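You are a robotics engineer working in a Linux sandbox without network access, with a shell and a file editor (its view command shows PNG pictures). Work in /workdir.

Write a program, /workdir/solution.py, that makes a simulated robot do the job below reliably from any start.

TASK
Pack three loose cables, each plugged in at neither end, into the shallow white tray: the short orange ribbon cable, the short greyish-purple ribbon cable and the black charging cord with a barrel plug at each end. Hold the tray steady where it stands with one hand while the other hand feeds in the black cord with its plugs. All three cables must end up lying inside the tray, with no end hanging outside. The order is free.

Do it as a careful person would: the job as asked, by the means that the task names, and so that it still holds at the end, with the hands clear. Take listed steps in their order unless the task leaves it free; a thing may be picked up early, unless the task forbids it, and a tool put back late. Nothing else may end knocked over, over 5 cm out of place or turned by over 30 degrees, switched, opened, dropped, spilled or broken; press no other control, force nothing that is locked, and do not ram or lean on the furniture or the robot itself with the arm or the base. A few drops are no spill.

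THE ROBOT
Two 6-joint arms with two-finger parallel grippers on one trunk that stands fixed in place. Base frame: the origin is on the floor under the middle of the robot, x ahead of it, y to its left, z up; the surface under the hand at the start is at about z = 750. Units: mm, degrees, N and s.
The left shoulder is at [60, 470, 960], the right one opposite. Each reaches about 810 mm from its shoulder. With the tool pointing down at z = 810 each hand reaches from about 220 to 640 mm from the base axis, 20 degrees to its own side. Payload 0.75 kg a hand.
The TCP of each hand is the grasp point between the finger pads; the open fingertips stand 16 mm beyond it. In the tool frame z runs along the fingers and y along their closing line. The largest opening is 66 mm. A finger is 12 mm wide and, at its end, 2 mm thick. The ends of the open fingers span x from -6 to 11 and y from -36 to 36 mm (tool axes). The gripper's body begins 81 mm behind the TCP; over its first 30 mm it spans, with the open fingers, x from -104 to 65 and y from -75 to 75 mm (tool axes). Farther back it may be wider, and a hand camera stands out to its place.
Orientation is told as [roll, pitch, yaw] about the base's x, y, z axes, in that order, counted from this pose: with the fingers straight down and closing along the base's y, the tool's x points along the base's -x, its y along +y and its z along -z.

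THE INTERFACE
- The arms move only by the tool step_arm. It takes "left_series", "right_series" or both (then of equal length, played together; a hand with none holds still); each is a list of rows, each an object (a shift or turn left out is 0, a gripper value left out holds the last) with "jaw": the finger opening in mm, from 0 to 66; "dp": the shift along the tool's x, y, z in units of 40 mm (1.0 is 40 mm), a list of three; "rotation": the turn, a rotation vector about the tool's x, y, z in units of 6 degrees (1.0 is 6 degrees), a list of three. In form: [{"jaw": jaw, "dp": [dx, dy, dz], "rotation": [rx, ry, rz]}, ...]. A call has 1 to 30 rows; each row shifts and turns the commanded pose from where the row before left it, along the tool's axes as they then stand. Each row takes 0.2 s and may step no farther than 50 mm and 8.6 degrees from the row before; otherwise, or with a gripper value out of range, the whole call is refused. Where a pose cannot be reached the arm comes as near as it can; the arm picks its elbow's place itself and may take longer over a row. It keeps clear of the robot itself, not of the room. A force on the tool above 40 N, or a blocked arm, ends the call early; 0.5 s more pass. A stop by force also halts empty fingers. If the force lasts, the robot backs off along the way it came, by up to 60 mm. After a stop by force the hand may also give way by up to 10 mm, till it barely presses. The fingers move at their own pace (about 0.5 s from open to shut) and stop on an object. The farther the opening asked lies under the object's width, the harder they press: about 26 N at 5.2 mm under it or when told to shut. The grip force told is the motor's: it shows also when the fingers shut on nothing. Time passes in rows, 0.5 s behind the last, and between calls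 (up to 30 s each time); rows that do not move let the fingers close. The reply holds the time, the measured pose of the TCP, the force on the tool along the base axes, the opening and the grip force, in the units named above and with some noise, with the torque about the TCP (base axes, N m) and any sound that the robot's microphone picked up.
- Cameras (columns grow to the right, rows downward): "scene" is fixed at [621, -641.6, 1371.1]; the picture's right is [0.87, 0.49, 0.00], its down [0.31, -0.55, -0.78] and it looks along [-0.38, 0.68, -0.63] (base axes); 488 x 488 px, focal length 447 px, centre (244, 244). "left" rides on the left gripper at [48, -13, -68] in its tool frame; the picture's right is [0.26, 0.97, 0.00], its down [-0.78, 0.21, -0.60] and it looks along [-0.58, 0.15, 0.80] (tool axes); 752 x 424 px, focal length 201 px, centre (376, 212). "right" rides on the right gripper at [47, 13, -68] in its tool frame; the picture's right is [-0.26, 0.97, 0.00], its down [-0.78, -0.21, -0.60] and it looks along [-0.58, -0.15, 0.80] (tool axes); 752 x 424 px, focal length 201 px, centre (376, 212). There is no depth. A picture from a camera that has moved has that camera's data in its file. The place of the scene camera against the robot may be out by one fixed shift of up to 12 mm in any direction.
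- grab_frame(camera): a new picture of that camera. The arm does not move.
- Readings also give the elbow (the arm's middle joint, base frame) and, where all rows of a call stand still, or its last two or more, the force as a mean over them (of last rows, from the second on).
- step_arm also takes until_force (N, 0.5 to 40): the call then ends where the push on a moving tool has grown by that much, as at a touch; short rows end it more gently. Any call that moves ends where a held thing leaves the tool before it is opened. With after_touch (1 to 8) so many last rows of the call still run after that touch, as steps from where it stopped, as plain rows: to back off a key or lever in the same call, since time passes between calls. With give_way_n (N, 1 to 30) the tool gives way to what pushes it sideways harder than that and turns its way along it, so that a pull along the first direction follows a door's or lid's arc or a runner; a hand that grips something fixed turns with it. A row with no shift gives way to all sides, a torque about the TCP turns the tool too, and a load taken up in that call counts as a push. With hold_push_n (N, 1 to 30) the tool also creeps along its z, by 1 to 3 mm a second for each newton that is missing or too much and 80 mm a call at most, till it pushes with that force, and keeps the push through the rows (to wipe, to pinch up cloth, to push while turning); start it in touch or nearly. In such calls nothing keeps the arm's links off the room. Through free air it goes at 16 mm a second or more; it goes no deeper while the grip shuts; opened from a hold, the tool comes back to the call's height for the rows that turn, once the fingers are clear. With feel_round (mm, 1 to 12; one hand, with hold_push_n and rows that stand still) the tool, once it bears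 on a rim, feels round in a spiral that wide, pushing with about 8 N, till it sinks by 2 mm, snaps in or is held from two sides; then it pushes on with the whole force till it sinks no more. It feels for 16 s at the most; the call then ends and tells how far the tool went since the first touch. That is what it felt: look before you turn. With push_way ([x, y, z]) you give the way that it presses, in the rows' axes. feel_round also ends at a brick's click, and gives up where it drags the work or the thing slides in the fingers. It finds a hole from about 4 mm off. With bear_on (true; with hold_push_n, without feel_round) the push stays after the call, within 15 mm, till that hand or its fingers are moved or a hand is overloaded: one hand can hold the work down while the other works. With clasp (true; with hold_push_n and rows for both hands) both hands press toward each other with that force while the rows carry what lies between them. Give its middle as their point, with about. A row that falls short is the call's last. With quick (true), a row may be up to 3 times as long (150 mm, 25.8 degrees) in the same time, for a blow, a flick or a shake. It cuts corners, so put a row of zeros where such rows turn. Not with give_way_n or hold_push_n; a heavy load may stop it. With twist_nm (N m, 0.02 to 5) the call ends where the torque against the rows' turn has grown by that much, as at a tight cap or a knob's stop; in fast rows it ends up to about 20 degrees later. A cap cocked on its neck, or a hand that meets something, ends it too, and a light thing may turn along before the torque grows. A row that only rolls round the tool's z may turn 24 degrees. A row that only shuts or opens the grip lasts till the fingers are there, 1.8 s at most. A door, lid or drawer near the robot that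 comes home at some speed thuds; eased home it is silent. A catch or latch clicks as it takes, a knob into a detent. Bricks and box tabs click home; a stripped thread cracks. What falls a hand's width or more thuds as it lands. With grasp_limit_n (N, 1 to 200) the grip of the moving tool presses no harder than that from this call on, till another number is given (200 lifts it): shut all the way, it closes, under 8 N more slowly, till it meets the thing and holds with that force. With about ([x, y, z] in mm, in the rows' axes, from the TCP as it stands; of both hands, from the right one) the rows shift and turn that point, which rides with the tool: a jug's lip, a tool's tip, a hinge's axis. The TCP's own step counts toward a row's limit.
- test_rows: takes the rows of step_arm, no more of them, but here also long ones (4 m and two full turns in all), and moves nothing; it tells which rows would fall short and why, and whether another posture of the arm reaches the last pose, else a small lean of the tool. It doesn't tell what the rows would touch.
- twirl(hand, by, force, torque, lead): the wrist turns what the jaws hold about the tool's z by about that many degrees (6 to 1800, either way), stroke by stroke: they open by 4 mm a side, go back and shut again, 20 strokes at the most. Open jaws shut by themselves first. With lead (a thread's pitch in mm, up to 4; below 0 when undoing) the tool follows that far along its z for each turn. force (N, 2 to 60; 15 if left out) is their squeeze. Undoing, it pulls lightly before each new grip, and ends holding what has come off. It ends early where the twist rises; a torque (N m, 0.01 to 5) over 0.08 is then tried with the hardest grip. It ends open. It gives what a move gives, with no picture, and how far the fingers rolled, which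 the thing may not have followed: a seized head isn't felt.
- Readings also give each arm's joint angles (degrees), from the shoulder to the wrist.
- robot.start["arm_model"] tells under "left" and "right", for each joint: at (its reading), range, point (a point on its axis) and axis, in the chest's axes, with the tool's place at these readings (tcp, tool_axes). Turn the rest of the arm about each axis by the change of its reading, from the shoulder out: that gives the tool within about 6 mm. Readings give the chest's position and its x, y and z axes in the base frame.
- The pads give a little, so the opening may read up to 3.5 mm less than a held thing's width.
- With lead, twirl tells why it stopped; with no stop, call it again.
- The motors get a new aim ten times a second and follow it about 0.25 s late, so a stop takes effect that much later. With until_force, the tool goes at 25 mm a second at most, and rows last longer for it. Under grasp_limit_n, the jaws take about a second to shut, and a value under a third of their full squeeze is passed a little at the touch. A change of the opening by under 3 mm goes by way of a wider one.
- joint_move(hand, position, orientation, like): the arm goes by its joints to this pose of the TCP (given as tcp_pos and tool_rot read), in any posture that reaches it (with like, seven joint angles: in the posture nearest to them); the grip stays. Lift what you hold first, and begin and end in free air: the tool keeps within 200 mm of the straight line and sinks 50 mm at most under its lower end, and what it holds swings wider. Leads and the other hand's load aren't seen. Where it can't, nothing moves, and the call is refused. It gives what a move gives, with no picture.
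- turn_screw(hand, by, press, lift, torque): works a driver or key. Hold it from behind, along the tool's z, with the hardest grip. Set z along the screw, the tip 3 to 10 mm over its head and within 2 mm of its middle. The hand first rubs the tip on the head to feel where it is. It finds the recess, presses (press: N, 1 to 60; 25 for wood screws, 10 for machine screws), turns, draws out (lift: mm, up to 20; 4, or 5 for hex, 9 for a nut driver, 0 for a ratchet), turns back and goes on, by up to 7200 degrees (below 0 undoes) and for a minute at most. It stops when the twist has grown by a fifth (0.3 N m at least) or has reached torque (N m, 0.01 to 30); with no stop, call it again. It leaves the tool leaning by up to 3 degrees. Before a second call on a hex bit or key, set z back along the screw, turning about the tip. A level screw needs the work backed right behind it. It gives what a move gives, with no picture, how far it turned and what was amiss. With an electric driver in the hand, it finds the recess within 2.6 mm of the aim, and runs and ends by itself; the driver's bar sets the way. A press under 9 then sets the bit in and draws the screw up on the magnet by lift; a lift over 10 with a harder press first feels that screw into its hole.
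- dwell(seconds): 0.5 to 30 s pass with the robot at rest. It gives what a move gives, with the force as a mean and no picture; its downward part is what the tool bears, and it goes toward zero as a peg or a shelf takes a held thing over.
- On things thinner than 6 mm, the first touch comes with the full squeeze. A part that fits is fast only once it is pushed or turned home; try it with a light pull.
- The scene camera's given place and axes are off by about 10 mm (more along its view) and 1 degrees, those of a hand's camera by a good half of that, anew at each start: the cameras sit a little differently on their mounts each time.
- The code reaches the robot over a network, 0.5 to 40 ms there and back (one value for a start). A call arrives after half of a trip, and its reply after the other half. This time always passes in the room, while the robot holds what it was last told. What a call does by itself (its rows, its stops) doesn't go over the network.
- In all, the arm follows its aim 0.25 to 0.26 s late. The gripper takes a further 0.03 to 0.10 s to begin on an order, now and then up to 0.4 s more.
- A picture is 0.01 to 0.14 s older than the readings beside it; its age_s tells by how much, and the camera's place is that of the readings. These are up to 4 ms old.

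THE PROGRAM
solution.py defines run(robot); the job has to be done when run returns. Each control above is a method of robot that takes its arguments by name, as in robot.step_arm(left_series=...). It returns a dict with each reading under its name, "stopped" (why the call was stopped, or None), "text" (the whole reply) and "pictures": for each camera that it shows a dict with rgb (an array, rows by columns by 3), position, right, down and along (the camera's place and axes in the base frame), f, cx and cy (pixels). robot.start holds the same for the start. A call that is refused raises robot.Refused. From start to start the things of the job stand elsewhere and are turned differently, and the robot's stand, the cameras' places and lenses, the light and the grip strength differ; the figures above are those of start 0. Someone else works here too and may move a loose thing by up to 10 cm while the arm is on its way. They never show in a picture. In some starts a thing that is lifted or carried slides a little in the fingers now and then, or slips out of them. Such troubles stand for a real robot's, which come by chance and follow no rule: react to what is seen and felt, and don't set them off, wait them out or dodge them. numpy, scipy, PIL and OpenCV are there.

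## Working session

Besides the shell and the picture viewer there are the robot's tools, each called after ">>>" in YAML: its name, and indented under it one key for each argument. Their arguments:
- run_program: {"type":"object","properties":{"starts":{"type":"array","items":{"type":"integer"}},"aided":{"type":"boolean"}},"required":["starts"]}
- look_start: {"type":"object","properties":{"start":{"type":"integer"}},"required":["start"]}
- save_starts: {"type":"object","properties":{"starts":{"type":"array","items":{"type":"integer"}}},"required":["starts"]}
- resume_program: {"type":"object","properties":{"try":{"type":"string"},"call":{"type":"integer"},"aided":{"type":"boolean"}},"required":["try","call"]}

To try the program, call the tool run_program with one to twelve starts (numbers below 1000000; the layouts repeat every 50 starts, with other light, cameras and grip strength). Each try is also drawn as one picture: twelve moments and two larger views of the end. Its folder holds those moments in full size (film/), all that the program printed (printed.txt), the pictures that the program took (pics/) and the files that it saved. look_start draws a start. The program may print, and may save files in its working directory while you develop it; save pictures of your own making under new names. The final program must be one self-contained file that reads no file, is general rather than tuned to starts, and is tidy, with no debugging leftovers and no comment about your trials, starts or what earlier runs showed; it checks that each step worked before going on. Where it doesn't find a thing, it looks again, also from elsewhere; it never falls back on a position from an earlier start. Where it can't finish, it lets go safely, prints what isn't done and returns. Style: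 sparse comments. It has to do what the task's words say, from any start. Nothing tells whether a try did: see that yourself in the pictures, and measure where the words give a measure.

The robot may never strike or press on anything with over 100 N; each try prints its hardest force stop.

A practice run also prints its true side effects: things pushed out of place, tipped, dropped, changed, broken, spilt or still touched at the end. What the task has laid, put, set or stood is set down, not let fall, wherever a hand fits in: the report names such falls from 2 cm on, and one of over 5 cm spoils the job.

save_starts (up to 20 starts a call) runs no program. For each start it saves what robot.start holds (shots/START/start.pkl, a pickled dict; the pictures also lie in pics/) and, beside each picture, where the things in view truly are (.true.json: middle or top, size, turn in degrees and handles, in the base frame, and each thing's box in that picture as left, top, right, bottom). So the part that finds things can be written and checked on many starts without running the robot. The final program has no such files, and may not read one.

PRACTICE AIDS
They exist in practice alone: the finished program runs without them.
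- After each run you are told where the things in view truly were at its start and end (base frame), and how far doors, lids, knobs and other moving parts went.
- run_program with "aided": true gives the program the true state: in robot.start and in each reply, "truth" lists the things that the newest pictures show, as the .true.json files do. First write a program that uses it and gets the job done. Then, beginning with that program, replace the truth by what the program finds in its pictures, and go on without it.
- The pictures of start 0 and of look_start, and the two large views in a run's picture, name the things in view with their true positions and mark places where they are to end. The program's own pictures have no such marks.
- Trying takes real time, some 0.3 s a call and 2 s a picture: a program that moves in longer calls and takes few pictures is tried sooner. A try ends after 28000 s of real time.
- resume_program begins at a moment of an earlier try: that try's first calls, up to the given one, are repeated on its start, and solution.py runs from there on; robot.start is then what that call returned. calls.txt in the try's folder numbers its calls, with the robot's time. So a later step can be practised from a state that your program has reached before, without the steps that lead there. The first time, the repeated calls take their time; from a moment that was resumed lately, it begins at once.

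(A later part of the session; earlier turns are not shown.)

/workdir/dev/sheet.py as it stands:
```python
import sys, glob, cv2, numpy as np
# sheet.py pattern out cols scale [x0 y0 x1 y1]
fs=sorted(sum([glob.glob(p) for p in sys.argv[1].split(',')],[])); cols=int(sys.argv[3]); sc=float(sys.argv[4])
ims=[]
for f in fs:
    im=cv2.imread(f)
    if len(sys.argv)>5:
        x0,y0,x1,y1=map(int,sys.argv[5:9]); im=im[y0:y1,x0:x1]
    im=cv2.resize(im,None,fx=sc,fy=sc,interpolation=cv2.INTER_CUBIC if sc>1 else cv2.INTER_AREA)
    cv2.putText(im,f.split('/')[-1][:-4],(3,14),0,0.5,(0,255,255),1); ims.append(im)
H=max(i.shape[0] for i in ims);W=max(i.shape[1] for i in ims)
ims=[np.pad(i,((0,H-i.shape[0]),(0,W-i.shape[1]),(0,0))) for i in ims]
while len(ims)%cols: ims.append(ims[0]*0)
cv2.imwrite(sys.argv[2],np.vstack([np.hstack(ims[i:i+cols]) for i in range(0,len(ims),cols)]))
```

```bash
cd /workdir; ls runs | tail -12; for d in runs/015*; do echo $d; ls $d | head -8 | tr '\n' ' '; echo; head -40 $d/log.txt | grep -v TEXT | cut -c1-150; done
```

```text
010_start2
011_start0
012_start0
012_start28
013_start0
013_start28
014_start0
014_start28
015_start1
015_start19
015_start2
015_start7
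runs/015_start1
calls.txt film film.png log.txt m00.png m01.png m02.png m03.png 
1 31s stow purple l cost 0.0 [371.3 444.2 750. ] [302.6 197.8] yaw -140 -30 [0. 0.] [0. 0.]
10 46s Setback: the fingers shut on nothing
27 78s stow purple l cost 0.0 [390.2 440.7 750. ] [316.5 177. ] yaw 110 -30 [0. 0.] [0. 0.]
51 129s untangle orange l cost 0.1 [357.1  13.9 751.1] [357.1  13.9] yaw -163 +0 [0. 0.] [0. 0.]
64 149s untangle black  r cost 1.0 [ 265.9 -122.2  750. ] [ 320. -500.] yaw -37 -45 [  7. -14.] [0. 0.]
101 225s stow orange l cost 0.0 [328.7  19.6 750. ] [278.1 257.6] yaw 67 -120 [0. 0.] [0. 0.]
123 268s fetch black  l cost 2.7 [ 322.2 -103.3  750. ] [330.  721.7] yaw 46 +44 [ 0. 21.] [0. 0.]
158 354s hold [270.3 156.6 774.9] w 0.0 lean 54
158 354s wind_in black  l cost 6.8 [368.7 319.7 750. ] [293.6 233.6] yaw -70 +213 [0. 7.] [ 0. 14.]
183 409s m06 black  48..105/106 e184 tray [282.3 218.6] 105
183 409s wind_in black  l cost 0.6 [299.4 477.  750. ] [264.  206.3] yaw 230 +254 [0. 0.] [7. 7.]
left_tcp_pos: [292.8, 477.3, 766.3]
left_tool_rot: [-0.6, -0.8, -129.7]
left_force: [1.3, -2.4, 1.5]
left_mean force: [-1.65, 2.14, 22.29]
left_torque: [0.03, 0.17, -0.06]
left_gripper_width: 11.7
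left_grip_force: 0.0
left_joint angles: [-1.9, 11.6, 0.0, 145.3, 0.4, 24.1, -132.1]
left_elbow: [177.4, 474.2, 1243.9]
right_tcp_pos: [270.6, 148.0, 783.1]
right_tool_rot: [-3.4, -55.0, 108.
190 427s Setback: stopped in row 1 (left hand): the force on the tool passed its limit at 40 N (the readings are from after the stop); the commanded p
203 458s m07 black  0..58/108 e185 tray [282.6 218.6] 105
203 458s wind_in black  l cost 1.2 [302.  478.3 750. ] [267.  202.2] yaw 230 +266 [0. 0.] [ 7. 14.]
227 524s m08 black  66..78/97 e7 tray [285.3 219.1] 104
227 524s tuck_in black  l cost 0.8 [229.2 286.9 773. ] [252.8 255.2] yaw 19 +0 [7. 0.] [7. 0.]
250 575s m09 no stray tray [284.6 219.1] 104
262 610s m10 no stray tray [283.9 217.8] 105
262 610s All three cables lie in the tray.
runs/015_start19
calls.txt film film.png log.txt m00.png m01.png m02.png m03.png 
1 29s stow purple l cost 0.0 [420.1 449.8 750. ] [425.3 258.1] yaw 7 +30 [0. 0.] [0. 0.]
12 43s Setback: the fingers shut on nothing
30 79s stow purple l cost 0.0 [428.5 438.  750. ] [362.  247.4] yaw -87 -30 [0. 0.] [0. 0.]
40 95s Setback: the fingers shut on nothing
57 127s stow purple l cost 0.0 [401.6 438.4 750. ] [359.1 239.9] yaw -63 +0 [0. 0.] [0. 0.]
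69 150s Setback: the fingers shut on nothing
87 185s stow purple l cost 0.0 [393.9 454.2 750. ] [339.2 255.5] yaw -163 +30 [0. 0.] [0. 0.]
98 206s Setback: the fingers shut on nothing
115 239s stow purple l cost 0.0 [413.5 433.7 751.2] [361.9 247.6] yaw 47 +0 [0. 0.] [0. 0.]
125 254s Setback: the fingers shut on nothing
142 285s stow purple l cost 0.0 [383.9 443.6 750. ] [405.  248.6] yaw 50 +0 [0. 0.] [0. 0.]
152 303s Setback: the fingers shut on nothing
170 339s stow purple l cost 0.0 [405.3 456.8 750. ] [419.9 243.2] yaw -147 +0 [0. 0.] [0. 0.]
182 356s Setback: the fingers shut on nothing
200 391s stow purple l cost 0.0 [402.1 423.9 750. ] [411.7 220.7] yaw -167 +0 [0. 0.] [0. 0.]
210 407s Setback: the fingers shut on nothing
228 442s Setback: the purple ribbon is not in the tray
228 442s untangle orange l cost 0.0 [404.1  58.4 750. ] [404.1  58.4] yaw -116 +0 [0. 0.] [0. 0.]
237 455s Setback: the fingers shut on nothing
267 524s untangle orange l cost 0.1 [431.4  37.3 754.5] [431.4  37.3] yaw 320 +0 [-7.  7.] [-7.  7.]
277 540s Setback: the fingers shut on nothing
299 589s m10 NOT WHOLE black  432
318 648s untangle orange l cost 0.1 [424.9  44.6 750. ] [424.9  44.6] yaw -15 +0 [-7.  0.] [-7.  0.]
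328 667s untangle black  r cost 2.1 [ 257.1 -185.1  750. ] [ 270.  -503.7] yaw 69 +23 [14.  7.] [7. 0.]
356 719s m13 NOT WHOLE black  384
375 762s stow orange l cost 0.6 [437.8  24.1 752.5] [379.6 249.2] yaw -67 +0 [-7.  7.] [0. 0.]
386 781s Setback: the fingers shut on nothing
404 825s stow orange l cost 0.9 [440.2  13.8 750. ] [376.8 241.8] yaw 90 +0 [ 0. 21.] [0. 7.]
413 838s Setback: the fingers shut on nothing
432 882s stow orange l cost 0.3 [426.1  48.3 750. ] [354.9 275.3] yaw -66 +30 [0. 7.] [0. 0.]
442 900s Setback: the fingers shut on nothing
460 939s stow orange l cost 0.4 [442.1  32.  753.2] [427.4 240.2] yaw -57 +0 [-7.  7.] [-7.  7.]
470 958s Setback: the fingers shut on nothing
488 996s stow orange l cost 0.6 [448.2  24.3 752.5] [434.8 237.5] yaw -60 +0 [-7. 14.] [-7.  7.]
499 1016s Setback: the fingers shut on nothing
516 1054s Setback: the orange ribbon is not in the tray
516 1054s fetch black  l cost 12.4 [ 386.5 -139.1  750. ] [330.  759.4] yaw 196 +74 [-21.  28.] [0. 0.]
527 1083s Setback: the fingers shut on nothing
551 1146s fetch black  l cost 12.7 [ 385.2 -141.   750. ] [330. 759.] yaw 198 +72 [-21.  28.] [0. 0.]
561 1166s Setback: the fingers shut on nothing
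runs/015_start2
calls.txt film film.png log.txt m00.png m01.png m02.png m03.png 
1 29s stow purple l cost 0.0 [488.1 370.4 750. ] [358.1 143.1] yaw 47 +0 [0. 0.] [0. 0.]
12 44s Setback: the fingers shut on nothing
31 86s m00 NOT WHOLE purple None
40 109s m01 NOT WHOLE purple None
50 137s m02 NOT WHOLE purple None
59 168s m03 NOT WHOLE purple None
68 205s m04 NOT WHOLE purple None
78 243s m05 NOT WHOLE purple None
87 293s m06 NOT WHOLE purple None
87 293s Setback: the purple ribbon is not in sight
87 293s stow orange l cost 2.3 [432.9 -11.7 750. ] [384.2 118.4] yaw -137 +60 [-7.  7.] [0. 7.]
113 381s fetch black  r cost 2.5 [ 574.2 -162.   752.1] [400.   0.] yaw 99 -142 [-7. -7.] [-7. -7.]
125 397s Setback: the fingers shut on nothing
147 454s fetch black  r cost 0.4 [ 436.2 -334.1  750. ] [400.   0.] yaw -64 +161 [0. 0.] [ 0. -7.]
177 526s fetch black  l cost 2.8 [404.1  -6.3 750. ] [360.  645.7] yaw 95 -5 [-7. 14.] [0. 0.]
205 595s m10 NOT WHOLE black  368
216 620s m11 NOT WHOLE black  372
227 647s m12 NOT WHOLE black  368
237 671s m13 NOT WHOLE black  368
250 717s m14 NOT WHOLE black  368
264 772s m15 NOT WHOLE black  368
274 829s m16 NOT WHOLE black  372
284 884s m17 NOT WHOLE black  372
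293 932s m18 NOT WHOLE black  368
303 988s m19 NOT WHOLE black  364
312 1041s m20 NOT WHOLE black  368
312 1041s Setback: the black cord is not in sight
320 1089s m21 no stray tray [366.5 140.7] 162
320 1089s m22 NOT WHOLE black  None
320 1089s m23 NOT WHOLE purple None
330 1121s m24 NOT WHOLE black  None
344 1160s m25 NOT WHOLE black  80
354 1196s m26 NOT WHOLE black  None
364 1237s m27 NOT WHOLE black  None
373 1275s m28 NOT WHOLE black  444
387 1326s m29 NOT WHOLE black  368
398 1375s m30 NOT WHOLE black  368
409 1435s m31 NOT WHOLE black  372
419 1494s m32 NOT WHOLE black  368
419 1494s Setback: the black cord is not in sight
runs/015_start7
calls.txt film film.png log.txt m00.png m01.png m02.png m03.png 
0 0s m00 NOT WHOLE orange 68
8 49s stow purple l cost 0.2 [386.9 334.8 750. ] [269.9 152.6] yaw 97 +0 [0. 0.] [7. 0.]
20 66s Setback: the fingers shut on nothing
38 100s stow purple l cost 0.1 [373.9 317.4 750. ] [256.5 140.3] yaw 353 +0 [0. 0.] [7. 0.]
63 148s untangle orange l cost 0.8 [354.7 -55.1 752.3] [354.7 -55.1] yaw -116 +0 [ 0. 14.] [ 0. 14.]
73 163s untangle black  r cost 3.6 [427.2 -95.  750. ] [ 370.  -583.5] yaw -65 -32 [ 21. -35.] [0. 0.]
104 220s m04 NOT WHOLE black  448
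123 274s stow orange l cost 1.1 [365.1 -55.3 750. ] [279.  176.9] yaw 100 +0 [-7. 14.] [0. 7.]
133 290s Setback: the fingers shut on nothing
155 346s stow orange l cost 0.9 [362.2 -46.4 750. ] [279.5 177. ] yaw 100 +0 [-7. 14.] [0. 7.]
left_tcp_pos: [367.5, -42.9, 766.6]
left_tool_rot: [-2.5, 17.0, 106.6]
left_force: [3.3, -5.7, 1.1]
left_mean force: [-12.68, 19.99, 12.54]
left_torque: [-0.02, 0.06, -0.05]
left_gripper_width: 3.2
left_grip_force: 0.8
left_joint angles: [58.4, 52.2, 0.0, 65.4, 2.8, 45.2, 163.6]
left_elbow: [201.7, 235.8, 1096.8]
right_tcp_pos: [343.2, -271.3, 943.7]
right_tool_rot: [3.0, -2.6, 19.0]

162 358s Setback: stopped in row 1 (left hand): the force on the tool passed its limit at 40 N (the readings are from after the stop); the commanded p
182 406s stow orange l cost 1.1 [404.1 -38.8 751.2] [315.2 197.3] yaw 294 +30 [-7. 21.] [-7.  7.]
194 422s Setback: the fingers shut on nothing
214 470s stow orange l cost 0.7 [362.3 -33.7 750. ] [279.2 176.3] yaw 80 +30 [ 0. 14.] [0. 7.]
226 487s Setback: the fingers shut on nothing
246 535s stow orange l cost 0.7 [378.4 -18.7 750. ] [282.  193.8] yaw 73 -30 [ 0. 14.] [0. 0.]
259 552s Setback: the fingers shut on nothing
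279 598s stow orange l cost 0.4 [378.   -2.8 752.5] [307.8 194.1] yaw -90 -90 [0. 7.] [0. 0.]
291 614s Setback: the fingers shut on nothing
312 671s stow orange l cost 0.4 [383.4   7.1 750. ] [305.3 202.7] yaw 70 -60 [0. 7.] [0. 0.]
left_tcp_pos: [391.9, 11.3, 766.3]
left_tool_rot: [-2.0, 8.3, 76.7]
left_force: [5.2, -6.6, -0.9]
left_mean force: [-5.94, 10.15, 12.19]
left_torque: [0.18, 0.03, -0.09]
left_gripper_width: 9.8
```

```bash
cd /workdir; head -30 runs/015_start2/moves.txt | cut -c1-150; echo; head -48 runs/015_start19/moves.txt | cut -c1-150; echo; sed -n '1,16p' runs/015_start2/calls.txt | cut -c1-200
```

```text
1 r 8 goal [ 340. -280.  930.] err [-0.6  0.5  1.7] F [10.1  8.6  0.7] w 65.8  
2 l 15 goal [488.1 370.4 805. ] err [-1.4 -2.5 -1. ] F [-3.6  0.1  3.8] w 17.0  
4 l 6 goal [488.1 370.4 764. ] err [ 0.  -2.1  0.3] F [ 2.7 -1.6  4.9] w 17.0  
5 l 5 goal [488.1 370.4 752.5] err [-0.1 -2.   0.1] F [ 1.2 -0.1  6.4] w 17.0  
6 l 3 goal [488.1 370.4 749.6] err [ 0.2 -1.9  2.4] F [ 3.1 -0.8  8.9] w 17.1  
7 l 3 goal [488.1 370.4 747.3] err [ 0.3 -1.9  4.4] F [-2.   1.8 11.3] w 17.3  
8 l 3 goal [488.1 370.4 745.3] err [ 0.4 -2.1  5.8] F [-2.9  1.4 14.2] w 17.5  
9 l 2 goal [488.1 370.4 745.3] err [ 1.6 -2.3  4.9] F [-1.9 -0.6  9.6] w 0.0 {'grasp_limit_n': 200} 
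10 l 4 goal [488.1 370.4 752.3] err [-1.1 -2.2 -1.4] F [12.4 -2.5 -7.6] w 0.0  
11 l 2 goal [488.1 370.4 752.3] err [-1.4 -2.1 -1.3] F [ 9.6 -1.9 -7.1] w 0.0 {'grasp_limit_n': 4} 
12 l 1 goal [488.1 370.4 752.3] err [-1.5 -2.1 -1.2] F [ 9.3 -2.7 -8.2] w 0.0 {'grasp_limit_n': 200} 
13 l 2 goal [488.1 370.4 752.3] err [-2.6 -1.3 -1.1] F [ 5.  -0.2 -5.8] w 7.8  
14 l 5 goal [488.1 370.4 768.3] err [-0.8 -1.8 -3.1] F [-1.   0.8 -9.2] w 7.8  
15 l 6 goal [488.1 370.4 818. ] err [0.7 0.4 1.2] F [-0.8  0.8 -8.6] w 7.8  
16 l 12 goal [441.3 200.4 821.5] err [-0.5 -1.6  3.8] F [-18.2   7.4   3. ] w 0.1  
19 l 38 goal [244.9 104.3 869.2] err [ 3.1 -1.5  1.1] F [ 0.7 -2.3  4.6] w 0.1  
21 l 17 goal [378.8  83.7 858.3] err [ 2.1 -1.4  4.9] F [-13.7  19.2  -1.5] w 0.1  
24 l 31 goal [351.5 236.3 821.3] err [-1.2 -0.6  0.7] F [10.  -4.2 -8.6] w 0.1  
26 l 15 goal [397.8 437.7 828.4] err [-0.3 -4.4 -1.8] F [ 9.9  2.4 -8.3] w 0.1  
28 l 25 goal [494.1 353.2 867.7] err [ 1.5 -3.6  0.8] F [-16.6   9.8   0.1] w 0.1  
30 l 19 goal [491.7 445.2 856. ] err [-0.  -0.9 -1. ] F [-18.   -3.1   0.8] w 0.1  
32 l 19 goal [521.6 510.2 865.4] err [ 0.4  0.3 -1.1] F [-21.   -7.8   0. ] w 0.1  
35 l 41 goal [364.6 318.6 865.5] err [ 1.4 -1.2  2.1] F [  7.  -10.3  -5.3] w 0.1  
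37 l 21 goal [512.  342.4 855.4] err [-0.3  0.3  3.4] F [-19.    6.4  -1.4] w 0.1  
39 l 14 goal [434.5 302.1 821.5] err [ 2.2 -2.3  0.8] F [10.5 -9.9 -6.6] w 0.1  
42 l 34 goal [388.9 231.9 822.8] err [-0.4 -1.8  1.5] F [-10.    2.6   4.2] w 0.1  
44 l 24 goal [345.1  89.8 857. ] err [0.8 0.8 2.5] F [-10.   17.5  -1.1] w 0.1  
46 l 20 goal [211.5 134.4 865.3] err [ 0.7  1.  -0.7] F [  0.9 -11.4  -6.9] w 0.1  
49 l 31 goal [417.2 159.2 843.7] err [ 1.2 -0.5 -0.8] F [-17.8  10.4  -0.3] w 0.1  
51 l 11 goal [340. 380. 930.] err [-0.1 -1.5 -1.4] F [12.9 -4.   0.7] w 0.1  

1 r 11 goal [ 340. -280.  930.] err [-1.1 -0.2  1.9] F [11.4  8.9  1.2] w 66.0  
2 l 14 goal [420.1 449.8 805. ] err [-1.  -2.4  0.5] F [ 4.5 -1.2  6.2] w 16.9  
4 l 6 goal [420.1 449.8 764. ] err [-0.9 -1.5  0. ] F [ 4.  -1.7  6. ] w 16.9  
5 l 5 goal [420.1 449.8 752.5] err [-1.3 -1.6 -0.9] F [1.4 0.2 6.4] w 16.9  
6 l 3 goal [420.1 449.8 750.6] err [-1.2 -1.4  0.2] F [ 1.  -0.3  9.1] w 16.9  
7 l 3 goal [420.1 449.8 749.5] err [-1.1 -1.4  1.3] F [-0.3  0.  12.4] w 17.2  
8 l 3 goal [420.1 449.8 748.4] err [-1.1 -1.4  2.2] F [-1.4 -0.2 15.2] w 17.2  
9 l 2 goal [420.1 449.8 748.4] err [-1.7  4.5  2.4] F [-8.5  6.7 16.6] w 0.0 {'grasp_limit_n': 200} 
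10 l 4 goal [420.1 449.8 755.4] err [-3.  -0.5 -2.2] F [ 4.4 -0.2 -9.6] w 0.0  
11 l 2 goal [420.1 449.8 755.4] err [-3.1 -0.6 -2. ] F [ 4.4  0.5 -9.7] w 0.0 {'grasp_limit_n': 4} 
12 l 1 goal [420.1 449.8 755.4] err [-3.1 -0.6 -1.9] F [ 4.1  0.5 -9.3] w 0.0 {'grasp_limit_n': 200} 
13 l 2 goal [420.1 449.8 755.4] err [-3.3 -0.7 -1.7] F [ 4.2  0.8 -8.9] w 8.0  
14 l 5 goal [420.1 449.8 771.4] err [-1.2 -0.9 -1.9] F [-2.7 -0.6 -9.3] w 8.0  
15 l 5 goal [420.1 449.8 818. ] err [-0.8 -1.2 -1.9] F [ -1.6   0.1 -10.2] w 8.0  
16 l 9 goal [406.  248.1 873.2] err [-1.   0.7  0.7] F [ 0.1  0.5 -8.7] w 0.0  
18 l 16 goal [455.7 323.3 822.8] err [ 0.4 -1.1  1.1] F [-18.4   1.    1.9] w 0.0  
20 l 14 goal [362.4 345.9 822.6] err [ 0.4 -1.6  0.7] F [11.9 -0.4 -7.9] w 0.0  
23 l 46 goal [346.6 167.5 821.2] err [2.1 0.6 0.5] F [ 0.8 -4.4  5.2] w 0.0  
25 l 9 goal [394.1 346.8 823.2] err [ 0.9 -2.3  1.3] F [ 10.1 -12.   -7.2] w 0.0  
27 l 19 goal [468.8 471.4 856.2] err [-0.  -1.5 -0.4] F [-17.5  -5.3   1.3] w 0.0  
29 l 15 goal [389.7 475.7 865.6] err [-0.7 -1.4 -1.1] F [13.5  4.2 -2.7] w 0.0  
31 l 18 goal [428.5 438.  805. ] err [ 0.4 -2.9  0. ] F [-13.9   1.5   0.8] w 16.8  
33 l 6 goal [428.5 438.  764. ] err [-0.1 -3.1  0.5] F [ 4.7 -0.7  5.3] w 16.8  
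34 l 2 goal [428.5 438.  764. ] err [ 0.3 -0.6 -0.7] F [-7.2 -0.4  4.2] w 16.8  
35 l 5 goal [428.5 438.  752.5] err [ 2.  -0.5  0.9] F [ 3.1 -0.9  6.1] w 16.8  
36 l 3 goal [428.5 438.  749.5] err [ 0.5 -0.1  1.1] F [-0.9  0.9 10.2] w 16.8  
37 l 2 goal [428.5 438.  749.5] err [-0.  -0.2  0.9] F [-1.4  0.1 13.1] w 0.0 {'grasp_limit_n': 200} 
38 l 4 goal [428.5 438.  756.5] err [-0.6 -0.1  0. ] F [ 5.7 -1.9 -9. ] w 0.0  
39 l 2 goal [428.5 438.  756.5] err [-0.7 -0.   0.1] F [ 5.3 -1.6 -9.6] w 0.0 {'grasp_limit_n': 4} 
40 l 1 goal [428.5 438.  756.5] err [-0.6  0.1  0.3] F [ 5.  -1.5 -9.4] w 0.0 {'grasp_limit_n': 200} 
41 l 2 goal [428.5 438.  756.5] err [-1.1  0.2  0.5] F [  3.8  -1.3 -10.2] w 8.1  
42 l 5 goal [428.5 438.  772.5] err [0.9 0.  0.4] F [-1.5 -0.6 -9.5] w 8.1  
43 l 5 goal [428.5 438.  818. ] err [1.1 0.5 0.4] F [ -2.5   0.2 -10.2] w 8.1  
44 l 9 goal [391.8 262.  874.3] err [ 0.3 -0.4  0.9] F [-0.9  0.9 -8.7] w 0.1  
46 l 15 goal [339.2 134.5 864.9] err [ 3.1 -0.2  3.2] F [-7.7 19.4  0.4] w 0.1  
48 l 27 goal [471.1 306.7 821.3] err [ 1.6 -0.4  1.7] F [-17.2   2.3   4.2] w 0.1  
50 l 15 goal [381.9 252.6 874.3] err [ 0.7 -0.2  0.9] F [ 12.3 -10.7  -1.7] w 0.1  
52 l 8 goal [391.9 414.1 869.7] err [-0.2 -0.9 -0. ] F [11.7 -7.8 -3.2] w 0.1  
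54 l 25 goal [448.7 470.1 864.5] err [-0.4 -1.4 -0.8] F [-19.4  -1.6  -1.1] w 0.1  
56 l 13 goal [365.6 509.  836.9] err [-0.2 -3.4 -1.6] F [12.   7.3 -6.2] w 0.1  
59 l 40 goal [401.6 438.4 805. ] err [-0.4 -2.5 -1.2] F [-9.3  1.3  3.8] w 17.0  
61 l 6 goal [401.6 438.4 764. ] err [ 0.4 -2.8  0.1] F [3.6 0.1 5.7] w 17.0  
62 l 2 goal [401.6 438.4 764. ] err [-1.3 -0.7 -1.2] F [ 4.7 -0.2  5.4] w 17.0  
63 l 5 goal [401.6 438.4 752.5] err [-1.5 -0.6 -0.5] F [ 3.4 -0.4  6.6] w 17.0  
64 l 3 goal [401.6 438.4 750.2] err [-1.2 -0.5  0.6] F [ 1.7  0.6 11.1] w 16.7  
65 l 3 goal [401.6 438.4 749.1] err [-1.1 -0.4  1.5] F [ 0.4  0.  14. ] w 16.7  
66 l 2 goal [401.6 438.4 749.1] err [-0.2 -0.2  1.4] F [-1.9  1.4 14.7] w 0.1 {'grasp_limit_n': 200} 
67 l 4 goal [401.6 438.4 756.1] err [-2.1 -0.1 -1. ] F [  6.3  -0.3 -10.4] w 0.1  

1 28.7 s step_arm
2 32.6 s step_arm
3 32.7 s grab_frame
4 34.6 s step_arm
5 36.1 s step_arm
6 37.3 s step_arm
7 38.4 s step_arm
8 39.6 s step_arm
9 40.7 s step_arm
10 42.1 s step_arm
11 43.0 s step_arm
12 43.7 s step_arm
13 44.9 s step_arm
14 46.4 s step_arm
15 48.2 s step_arm
16 51.2 s step_arm
```

```bash
cd /workdir; grep -n STOP -B7 runs/015_start1/moves.txt | cut -c1-150 | head -30; grep -n STOP -B7 runs/015_start7/moves.txt | cut -c1-150 | head -60; ls runs/015_start2/pics | head -20
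```

```text
135-180 l 7 goal [337.8 209.8 840.2] err [ 2.   0.5 -1.6] F [ 16.7 -10.4  -5.6] w 0.0  
136-182 l 11 goal [339.1 464.4 871.9] err [-1.5 -0.3  0.4] F [15.3  0.6 -2.8] w 0.0  
137-184 l 20 goal [299.4 477.  805. ] err [ 1.1 -1.7 -0.7] F [5.3 1.  5.9] w 16.9  
138-186 l 6 goal [299.4 477.  764. ] err [ 2.4 -1.5  0.7] F [ 2.9 -0.2  7. ] w 16.9  
139-187 l 2 goal [299.4 477.  764. ] err [-0.2 -0.6 -0.3] F [ 4.5 -2.2  6. ] w 16.9  
140-188 l 5 goal [299.4 477.  752.5] err [-0.3 -0.6  0.2] F [4.4 1.  8.6] w 16.9  
141-189 l 3 goal [299.4 477.  749.5] err [-0.7 -0.5  1.7] F [-0.8  1.4 20.5] w 17.1  
142:190 l 2 goal [300.1 475.7 751.2] err [0. 0. 0.] F [ 1.3 -2.4  1.5] w 11.7 {'grasp_limit_n': 200} STOP
106-153 r 17 goal [367.3 -50.  873.4] err [1.2 1.2 7.1] F [ 4.9  7.6 -4.7] w 0.0  
107-155 r 19 goal [ 340. -280.  930.] err [-1.5  0.4 -1.5] F [12.   8.4  2.1] w 0.0  
108-156 l 24 goal [355.4 -32.8 805. ] err [ 2.8 -0.   1.5] F [-10.3  18.2   3.1] w 16.7  
109-158 l 6 goal [360.5 -43.  764.3] err [ 0.6  0.7 -0. ] F [-9.6 16.3  5.3] w 16.7  
110-159 l 5 goal [361.9 -45.8 753.2] err [ 0.6 -0.6  0.7] F [-11.2  19.    5. ] w 16.7  
111-160 l 3 goal [361.9 -45.8 750.2] err [ 1.2 -1.9  3.6] F [-6.5 12.3  8. ] w 17.3  
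112-161 l 3 goal [361.9 -45.8 747.2] err [ 1.4 -2.1  6.6] F [-11.2  20.5  12.8] w 17.4  
113:162 l 2 goal [361.5 -49.  753.6] err [0. 0. 0.] F [ 3.3 -5.7  1.1] w 3.2 {'grasp_limit_n': 200} STOP
--
219-313 l 19 goal [383.4  13.9 805. ] err [ 1.  -1.9  3.2] F [-12.6  18.1   2.7] w 16.8  
220-315 l 6 goal [383.4   8.8 764.2] err [-0.3 -2.7  3.9] F [-12.4  16.4   4.5] w 16.8  
221-316 l 2 goal [383.4   8.8 764.2] err [-2.2 -1.6  0.8] F [-9.1 12.3  3.8] w 16.8  
222-317 l 2 goal [383.4   8.8 764.2] err [0.7 0.7 0.6] F [-4.   6.2  3.4] w 16.8  
223-318 l 5 goal [383.4   7.4 752.8] err [0.4 2.4 0.6] F [-13.   17.4   4.1] w 16.8  
224-319 l 3 goal [383.4   7.4 749.8] err [0.9 1.7 3.6] F [-9.2 14.4  8.4] w 17.5  
225-320 l 3 goal [383.4   7.4 746.8] err [1.3 1.3 6.5] F [-5.5 10.9 11.6] w 17.8  
226:321 l 2 goal [384.7   7.4 753.3] err [0. 0. 0.] F [ 5.2 -6.6 -0.9] w 9.8 {'grasp_limit_n': 200} STOP
--
308-440 l 6 goal [278.7 204.4 818. ] err [ -4.   -4.8 -21.6] F [  9.3  -8.5 -10.4] w 14.2  
309-442 l 38 goal [292.5 332.  868.9] err [ -6.3  -1.9 -16.1] F [11.5 -6.  -6.3] w 0.2  
310-444 l 12 goal [407.7 409.6 827.9] err [ -3.3   3.3 -21.5] F [-18.2   0.4   2.6] w 0.2  
311-446 l 10 goal [337.5 177.2 827.6] err [  2.4  -8.6 -14. ] F [-15.3  10.6   4.2] w 0.2  
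312-448 l 7 goal [372.7 295.  827.5] err [ -2.5   1.2 -12.6] F [15.8 -6.1 -8.2] w 0.2  
313-450 l 15 goal [265.3 254.5 871.5] err [  0.6  -3.6 -12.5] F [  7.4 -12.2  -3.3] w 0.2  
314-452 l 18 goal [290.3 461.8 805. ] err [ -2.   -7.1 -16.2] F [10.4  0.  -5.7] w 17.1  
315:454 l 6 goal [289.5 454.2 752.3] err [0. 0. 0.] F [-6.8  1.6  6.9] w 20.0  STOP
000_left.json
000_left.png
000_right.json
000_right.png
000_scene.json
000_scene.png
004_left.json
004_left.png
021_left.json
021_left.png
025_left.json
025_left.png
028_left.json
028_left.png
032_left.json
032_left.png
034_left.json
034_left.png
037_left.json
037_left.png
```

```bash
cd /workdir; sed -n '292,316p' runs/015_start7/moves.txt | cut -c1-150; grep -n '^4[0-5][0-9] ' runs/015_start7/log.txt | cut -c1-170; sed -n '430,442p' runs/015_start7/calls.txt; grep -c . runs/015_start7/printed.txt; grep -n "Setback" runs/015_start7/printed.txt | grep -v nothing | cut -c1-400 | head
```

```text
421 r 6 goal [287.4 130.3 775.3] err [-1.6  0.4  3.1] F [ -8.4 -13.9   6.7] w 0.0  
422 r 3 goal [287.4 130.3 772.8] err [-1.9  0.4  3.4] F [ -8.  -12.5   7.2] w 0.0  
423 l 15 goal [350.  280.1 805. ] err [-0.7 -2.9  0.7] F [2.8 0.  5.9] w 17.1  
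425 l 6 goal [350.  275.1 764.9] err [-1.5 -2.6  0.9] F [ 4.1 -0.3  6.1] w 17.1  
426 l 2 goal [350.  275.1 764.9] err [ 0.6 -0.7 -0.2] F [-11.2   6.6   3.3] w 17.1  
427 l 5 goal [350.  273.7 753.5] err [ 0.8 -1.7  1.7] F [-9.8  6.2  6.7] w 17.1  
428 l 3 goal [350.  273.7 750.5] err [ 1.5 -2.1  3.3] F [-7.6  7.9 11.4] w 16.4  
429 l 3 goal [350.  273.7 747.5] err [ 2.  -2.   6.1] F [-7.4  6.2 20.1] w 15.9  
430 l 2 goal [350.  273.7 747.5] err [ 4.5 -2.7  6.2] F [-6.6  6.9 19.7] w 5.0 {'grasp_limit_n': 200} 
433 l 68 goal [274.7 188.2 765. ] err [ 3.  -4.4  4.1] F [-10.2   5.4   4.1] w 5.0  
434 l 3 goal [274.7 188.2 762. ] err [ 3.8 -6.3  3.9] F [-6.6  4.9  7. ] w 5.0  
435 l 3 goal [274.7 188.2 759. ] err [ 4.  -6.6  4. ] F [-6.6  5.3  6.9] w 5.0  
436 l 3 goal [274.7 188.2 756. ] err [ 4.1 -6.8  4.1] F [-5.1  5.6  6.3] w 5.0  
437 l 3 goal [274.7 188.2 753. ] err [ 4.7 -7.7  6.4] F [-8.4  7.9 13.1] w 5.0  
438 l 2 goal [274.7 188.2 753. ] err [  6.7 -10.7   8.1] F [-5.5  3.2 11.7] w 13.1  
439 l 5 goal [275.2 190.1 768.9] err [-0.8 -2.7 -2.1] F [  8.   -7.6 -11.2] w 14.2  
440 l 6 goal [278.7 204.4 818. ] err [ -4.   -4.8 -21.6] F [  9.3  -8.5 -10.4] w 14.2  
442 l 38 goal [292.5 332.  868.9] err [ -6.3  -1.9 -16.1] F [11.5 -6.  -6.3] w 0.2  
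444 l 12 goal [407.7 409.6 827.9] err [ -3.3   3.3 -21.5] F [-18.2   0.4   2.6] w 0.2  
446 l 10 goal [337.5 177.2 827.6] err [  2.4  -8.6 -14. ] F [-15.3  10.6   4.2] w 0.2  
448 l 7 goal [372.7 295.  827.5] err [ -2.5   1.2 -12.6] F [15.8 -6.1 -8.2] w 0.2  
450 l 15 goal [265.3 254.5 871.5] err [  0.6  -3.6 -12.5] F [  7.4 -12.2  -3.3] w 0.2  
452 l 18 goal [290.3 461.8 805. ] err [ -2.   -7.1 -16.2] F [10.4  0.  -5.7] w 17.1  
454 l 6 goal [289.5 454.2 752.3] err [0. 0. 0.] F [-6.8  1.6  6.9] w 20.0  STOP
455 l 5 goal [289.4 454.4 768.3] err [1.9 1.7 3.5] F [ -3.6  -0.1 -13.1] w 18.4  
51:400 854s m15 NOT WHOLE black  432
52:422 912s hold [285.5 130.8 776.1] w 0.0 lean 54
53:422 912s wind_in black  l cost 19.0 [350.  273.4 750. ] [274.7 188.2] yaw -88 +270 [0. 7.] [ 7. 28.]
54:451 973s m17 black  0..67/106 e236 tray [276.3 166.6] 18
55:451 973s wind_in black  l cost 4.5 [290.3 461.8 750. ] [261.4 145.3] yaw 242 +263 [0. 0.] [ 7. 21.]
56:454 985s TEXT clock: 985.4
69:454 985s Setback: stopped in row 6 (left hand): the force on the tool passed its limit at 46 N (the readings are from after the stop); the commanded pose is now the me
430 928.7 s step_arm
431 935.5 s step_arm
432 942.0 s step_arm
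433 944.1 s step_arm
434 945.3 s step_arm
435 946.4 s step_arm
436 947.5 s step_arm
437 948.7 s step_arm
438 949.6 s step_arm
439 951.1 s step_arm
440 952.5 s step_arm
441 959.6 s step_arm
442 961.8 s step_arm
72
16:Setback: stopped in row 1 (left hand): the force on the tool passed its limit at 40 N (the readings are from after the stop); the commanded pose is now the measured one
34:Setback: stopped in row 1 (left hand): the force on the tool passed its limit at 40 N (the readings are from after the stop); the commanded pose is now the measured one
35:Setback: the orange ribbon is not in the tray
49:Setback: stopped in row 6 (left hand): the force on the tool passed its limit at 46 N (the readings are from after the stop); the commanded pose is now the measured one
57:Setback: the orange ribbon is not in the tray
59:Setback: there is no way to take hold of the black cord
60:Setback: something has been moved
69:Setback: the orange ribbon is not in the tray
```

```bash
cd /workdir; python dev/sheet.py 'runs/015_start2/pics/0[0-3]*_left.png' v/s.png 3 0.6; ls runs/015_start2/film | head -20
```

```text
00_0s.png
01_118s.png
02_224s.png
03_510s.png
04_1022s.png
05_1643s.png
06_2039s.png
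07_2824s.png
08_3906s.png
09_5076s.png
10_5658s.png
11_6457s.png
```

View /workdir/v/s.png

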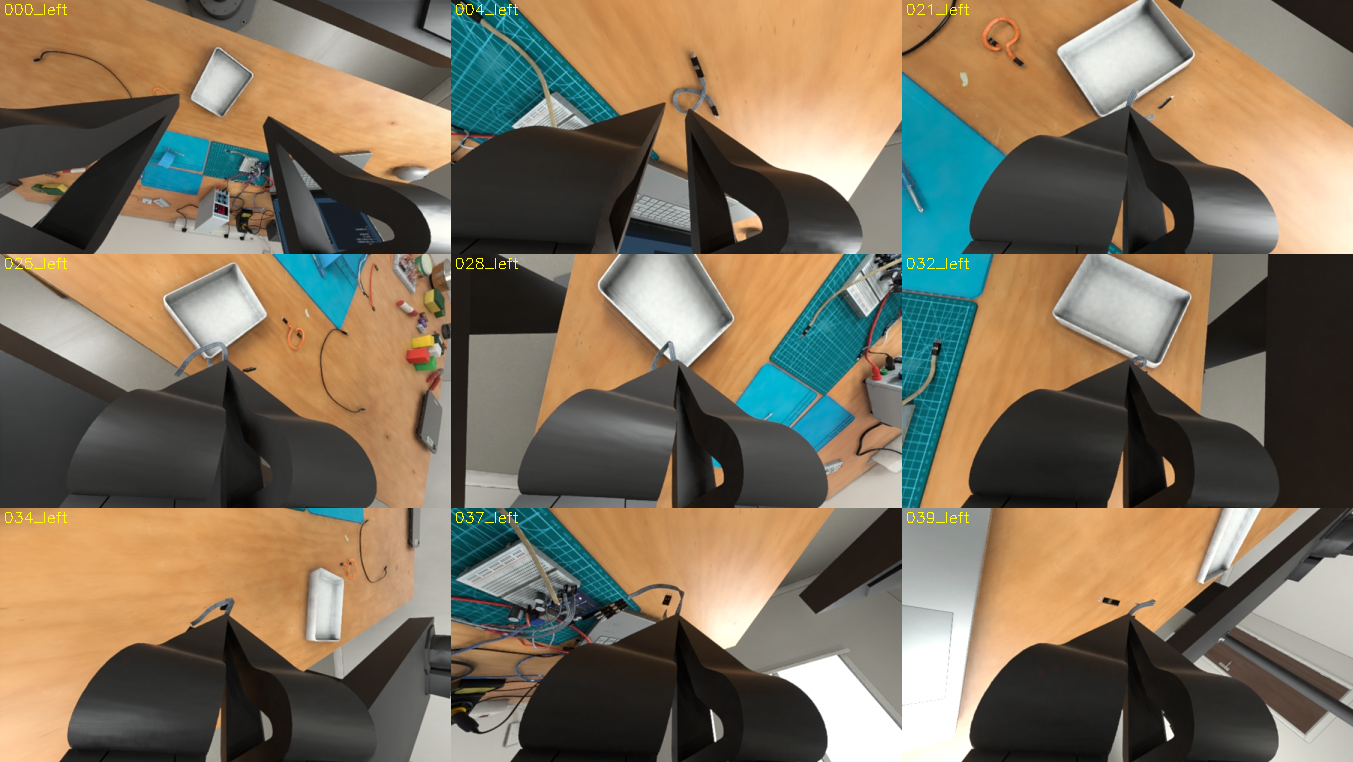

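```bash
cd /workdir; python dev/sheet.py 'runs/015_start2/m1[0-1].png,runs/015_start2/m28.png,runs/015_start7/m04.png,runs/015_start7/m15.png,runs/015_start7/m17.png,runs/015_start19/m1[03].png' v/s.png 4 1.0; grep -v TEXT runs/015_start7/log.txt | grep -v '^left\|^right\|^$' | sed -n '22,70p' | cut -c1-130
```

```text
321 685s Setback: stopped in row 1 (left hand): the force on the tool passed its limit at 40 N (the readings are from after the st
341 728s Setback: the orange ribbon is not in the tray
342 734s fetch black  r cost 0.4 [ 323.2 -219.4  750. ] [400.   0.] yaw 20 +50 [0. 0.] [ 0. -7.]
372 796s fetch black  l cost 1.2 [390.6 -15.8 750. ] [300.  671.9] yaw 49 +41 [ 0. 14.] [0. 0.]
400 854s m15 NOT WHOLE black  432
422 912s hold [285.5 130.8 776.1] w 0.0 lean 54
422 912s wind_in black  l cost 19.0 [350.  273.4 750. ] [274.7 188.2] yaw -88 +270 [0. 7.] [ 7. 28.]
451 973s m17 black  0..67/106 e236 tray [276.3 166.6] 18
451 973s wind_in black  l cost 4.5 [290.3 461.8 750. ] [261.4 145.3] yaw 242 +263 [0. 0.] [ 7. 21.]
454 985s Setback: stopped in row 6 (left hand): the force on the tool passed its limit at 46 N (the readings are from after the st
467 1009s m18 black  0..66/104 e233 tray [278.6 167.3] 18
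467 1009s wind_in black  l cost 5.9 [289.1 459.  750. ] [265.6 144.7] yaw 242 +268 [0. 0.] [ 7. 21.]
496 1083s m19 black  28..63/104 e55 tray [279.9 168.4] 18
496 1083s tuck_in black  l cost 3.4 [225.9 261.7 767.4] [262.1 162.6] yaw 168 +170 [7. 0.] [ 7. 14.]
523 1148s m20 no stray tray [279.6 168.1] 17
535 1184s m21 no stray tray [279.8 167.6] 17
535 1184s m22 NOT WHOLE orange None
542 1212s m23 NOT WHOLE orange None
553 1235s m24 NOT WHOLE orange None
564 1271s m25 NOT WHOLE orange None
573 1299s m26 NOT WHOLE orange None
583 1335s stow orange l cost 0.5 [264.8 386.  750. ] [295.6 197.6] yaw -73 -90 [7. 0.] [0. 0.]
607 1395s stow orange l cost 0.0 [295.  202.2 773.2] [272.5 191.2] yaw -153 +150 [0. 0.] [0. 0.]
617 1412s Setback: the fingers shut on nothing
635 1452s stow orange l cost 0.0 [314.3 209.6 771.8] [323.9 157.5] yaw -160 +0 [0. 0.] [0. 0.]
645 1469s Setback: the fingers shut on nothing
663 1504s stow orange l cost 0.2 [324.9 214.4 770. ] [257.1 186.3] yaw -160 +150 [0. 0.] [7. 0.]
672 1520s Setback: the fingers shut on nothing
691 1556s stow orange l cost 0.7 [304.2 211.6 765.4] [271.9 190.7] yaw -147 +150 [0. 0.] [0. 0.]
700 1572s Setback: the fingers shut on nothing
720 1614s stow orange l cost 1.6 [327.  223.2 768.2] [272.5 190.7] yaw -153 +120 [0. 0.] [0. 0.]
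729 1630s Setback: the fingers shut on nothing
748 1666s stow orange l cost 3.5 [344.9 234.1 765. ] [332.8 160.2] yaw 57 +0 [28. 14.] [7. 7.]
761 1686s Setback: the fingers shut on nothing
780 1720s stow orange l cost 1.0 [334.4 228.8 770.9] [327.7 159.7] yaw 47 +0 [7. 7.] [7. 7.]
791 1740s Setback: the fingers shut on nothing
811 1776s Setback: the orange ribbon is not in the tray
825 1816s m36 black  77..93/94 e18 tray [284.3 162.2] 19
833 1841s hold [339.5 141.6 775. ] w 0.0 lean 54
833 1841s tuck_in black  l cost 1.1 [263.8 146.7 785. ] [263.8 146.7] yaw -112 +0 [ 7. 21.] [ 7. 21.]
858 1892s m37 black  79..98/99 e8 tray [285.1 161.1] 19
858 1892s tuck_in black  l cost 1.3 [244.6 130.2 776.5] [247.8 131.3] yaw -153 +0 [0. 7.] [ 0. 14.]
882 1943s m38 black  91..101/102 e2 tray [285.4 163.7] 17
882 1943s tuck_in black  l cost 0.2 [271.7 169.7 770.5] [271.7 169.7] yaw 105 +0 [0. 0.] [0. 0.]
905 1991s m39 black  0..11/12 e77 tray [286.3 161.8] 17
905 1991s wind_in black  l cost 0.7 [344.8 301.2 753.6] [276.3 155.1] yaw 245 +239 [0. 0.] [ 0. 14.]
914 2010s Setback: the fingers shut on nothing
925 2027s m40 black  0..33/63 e9 tray [284.9 162.3] 17
925 2027s Setback: there is no way to take hold of the black cord
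```

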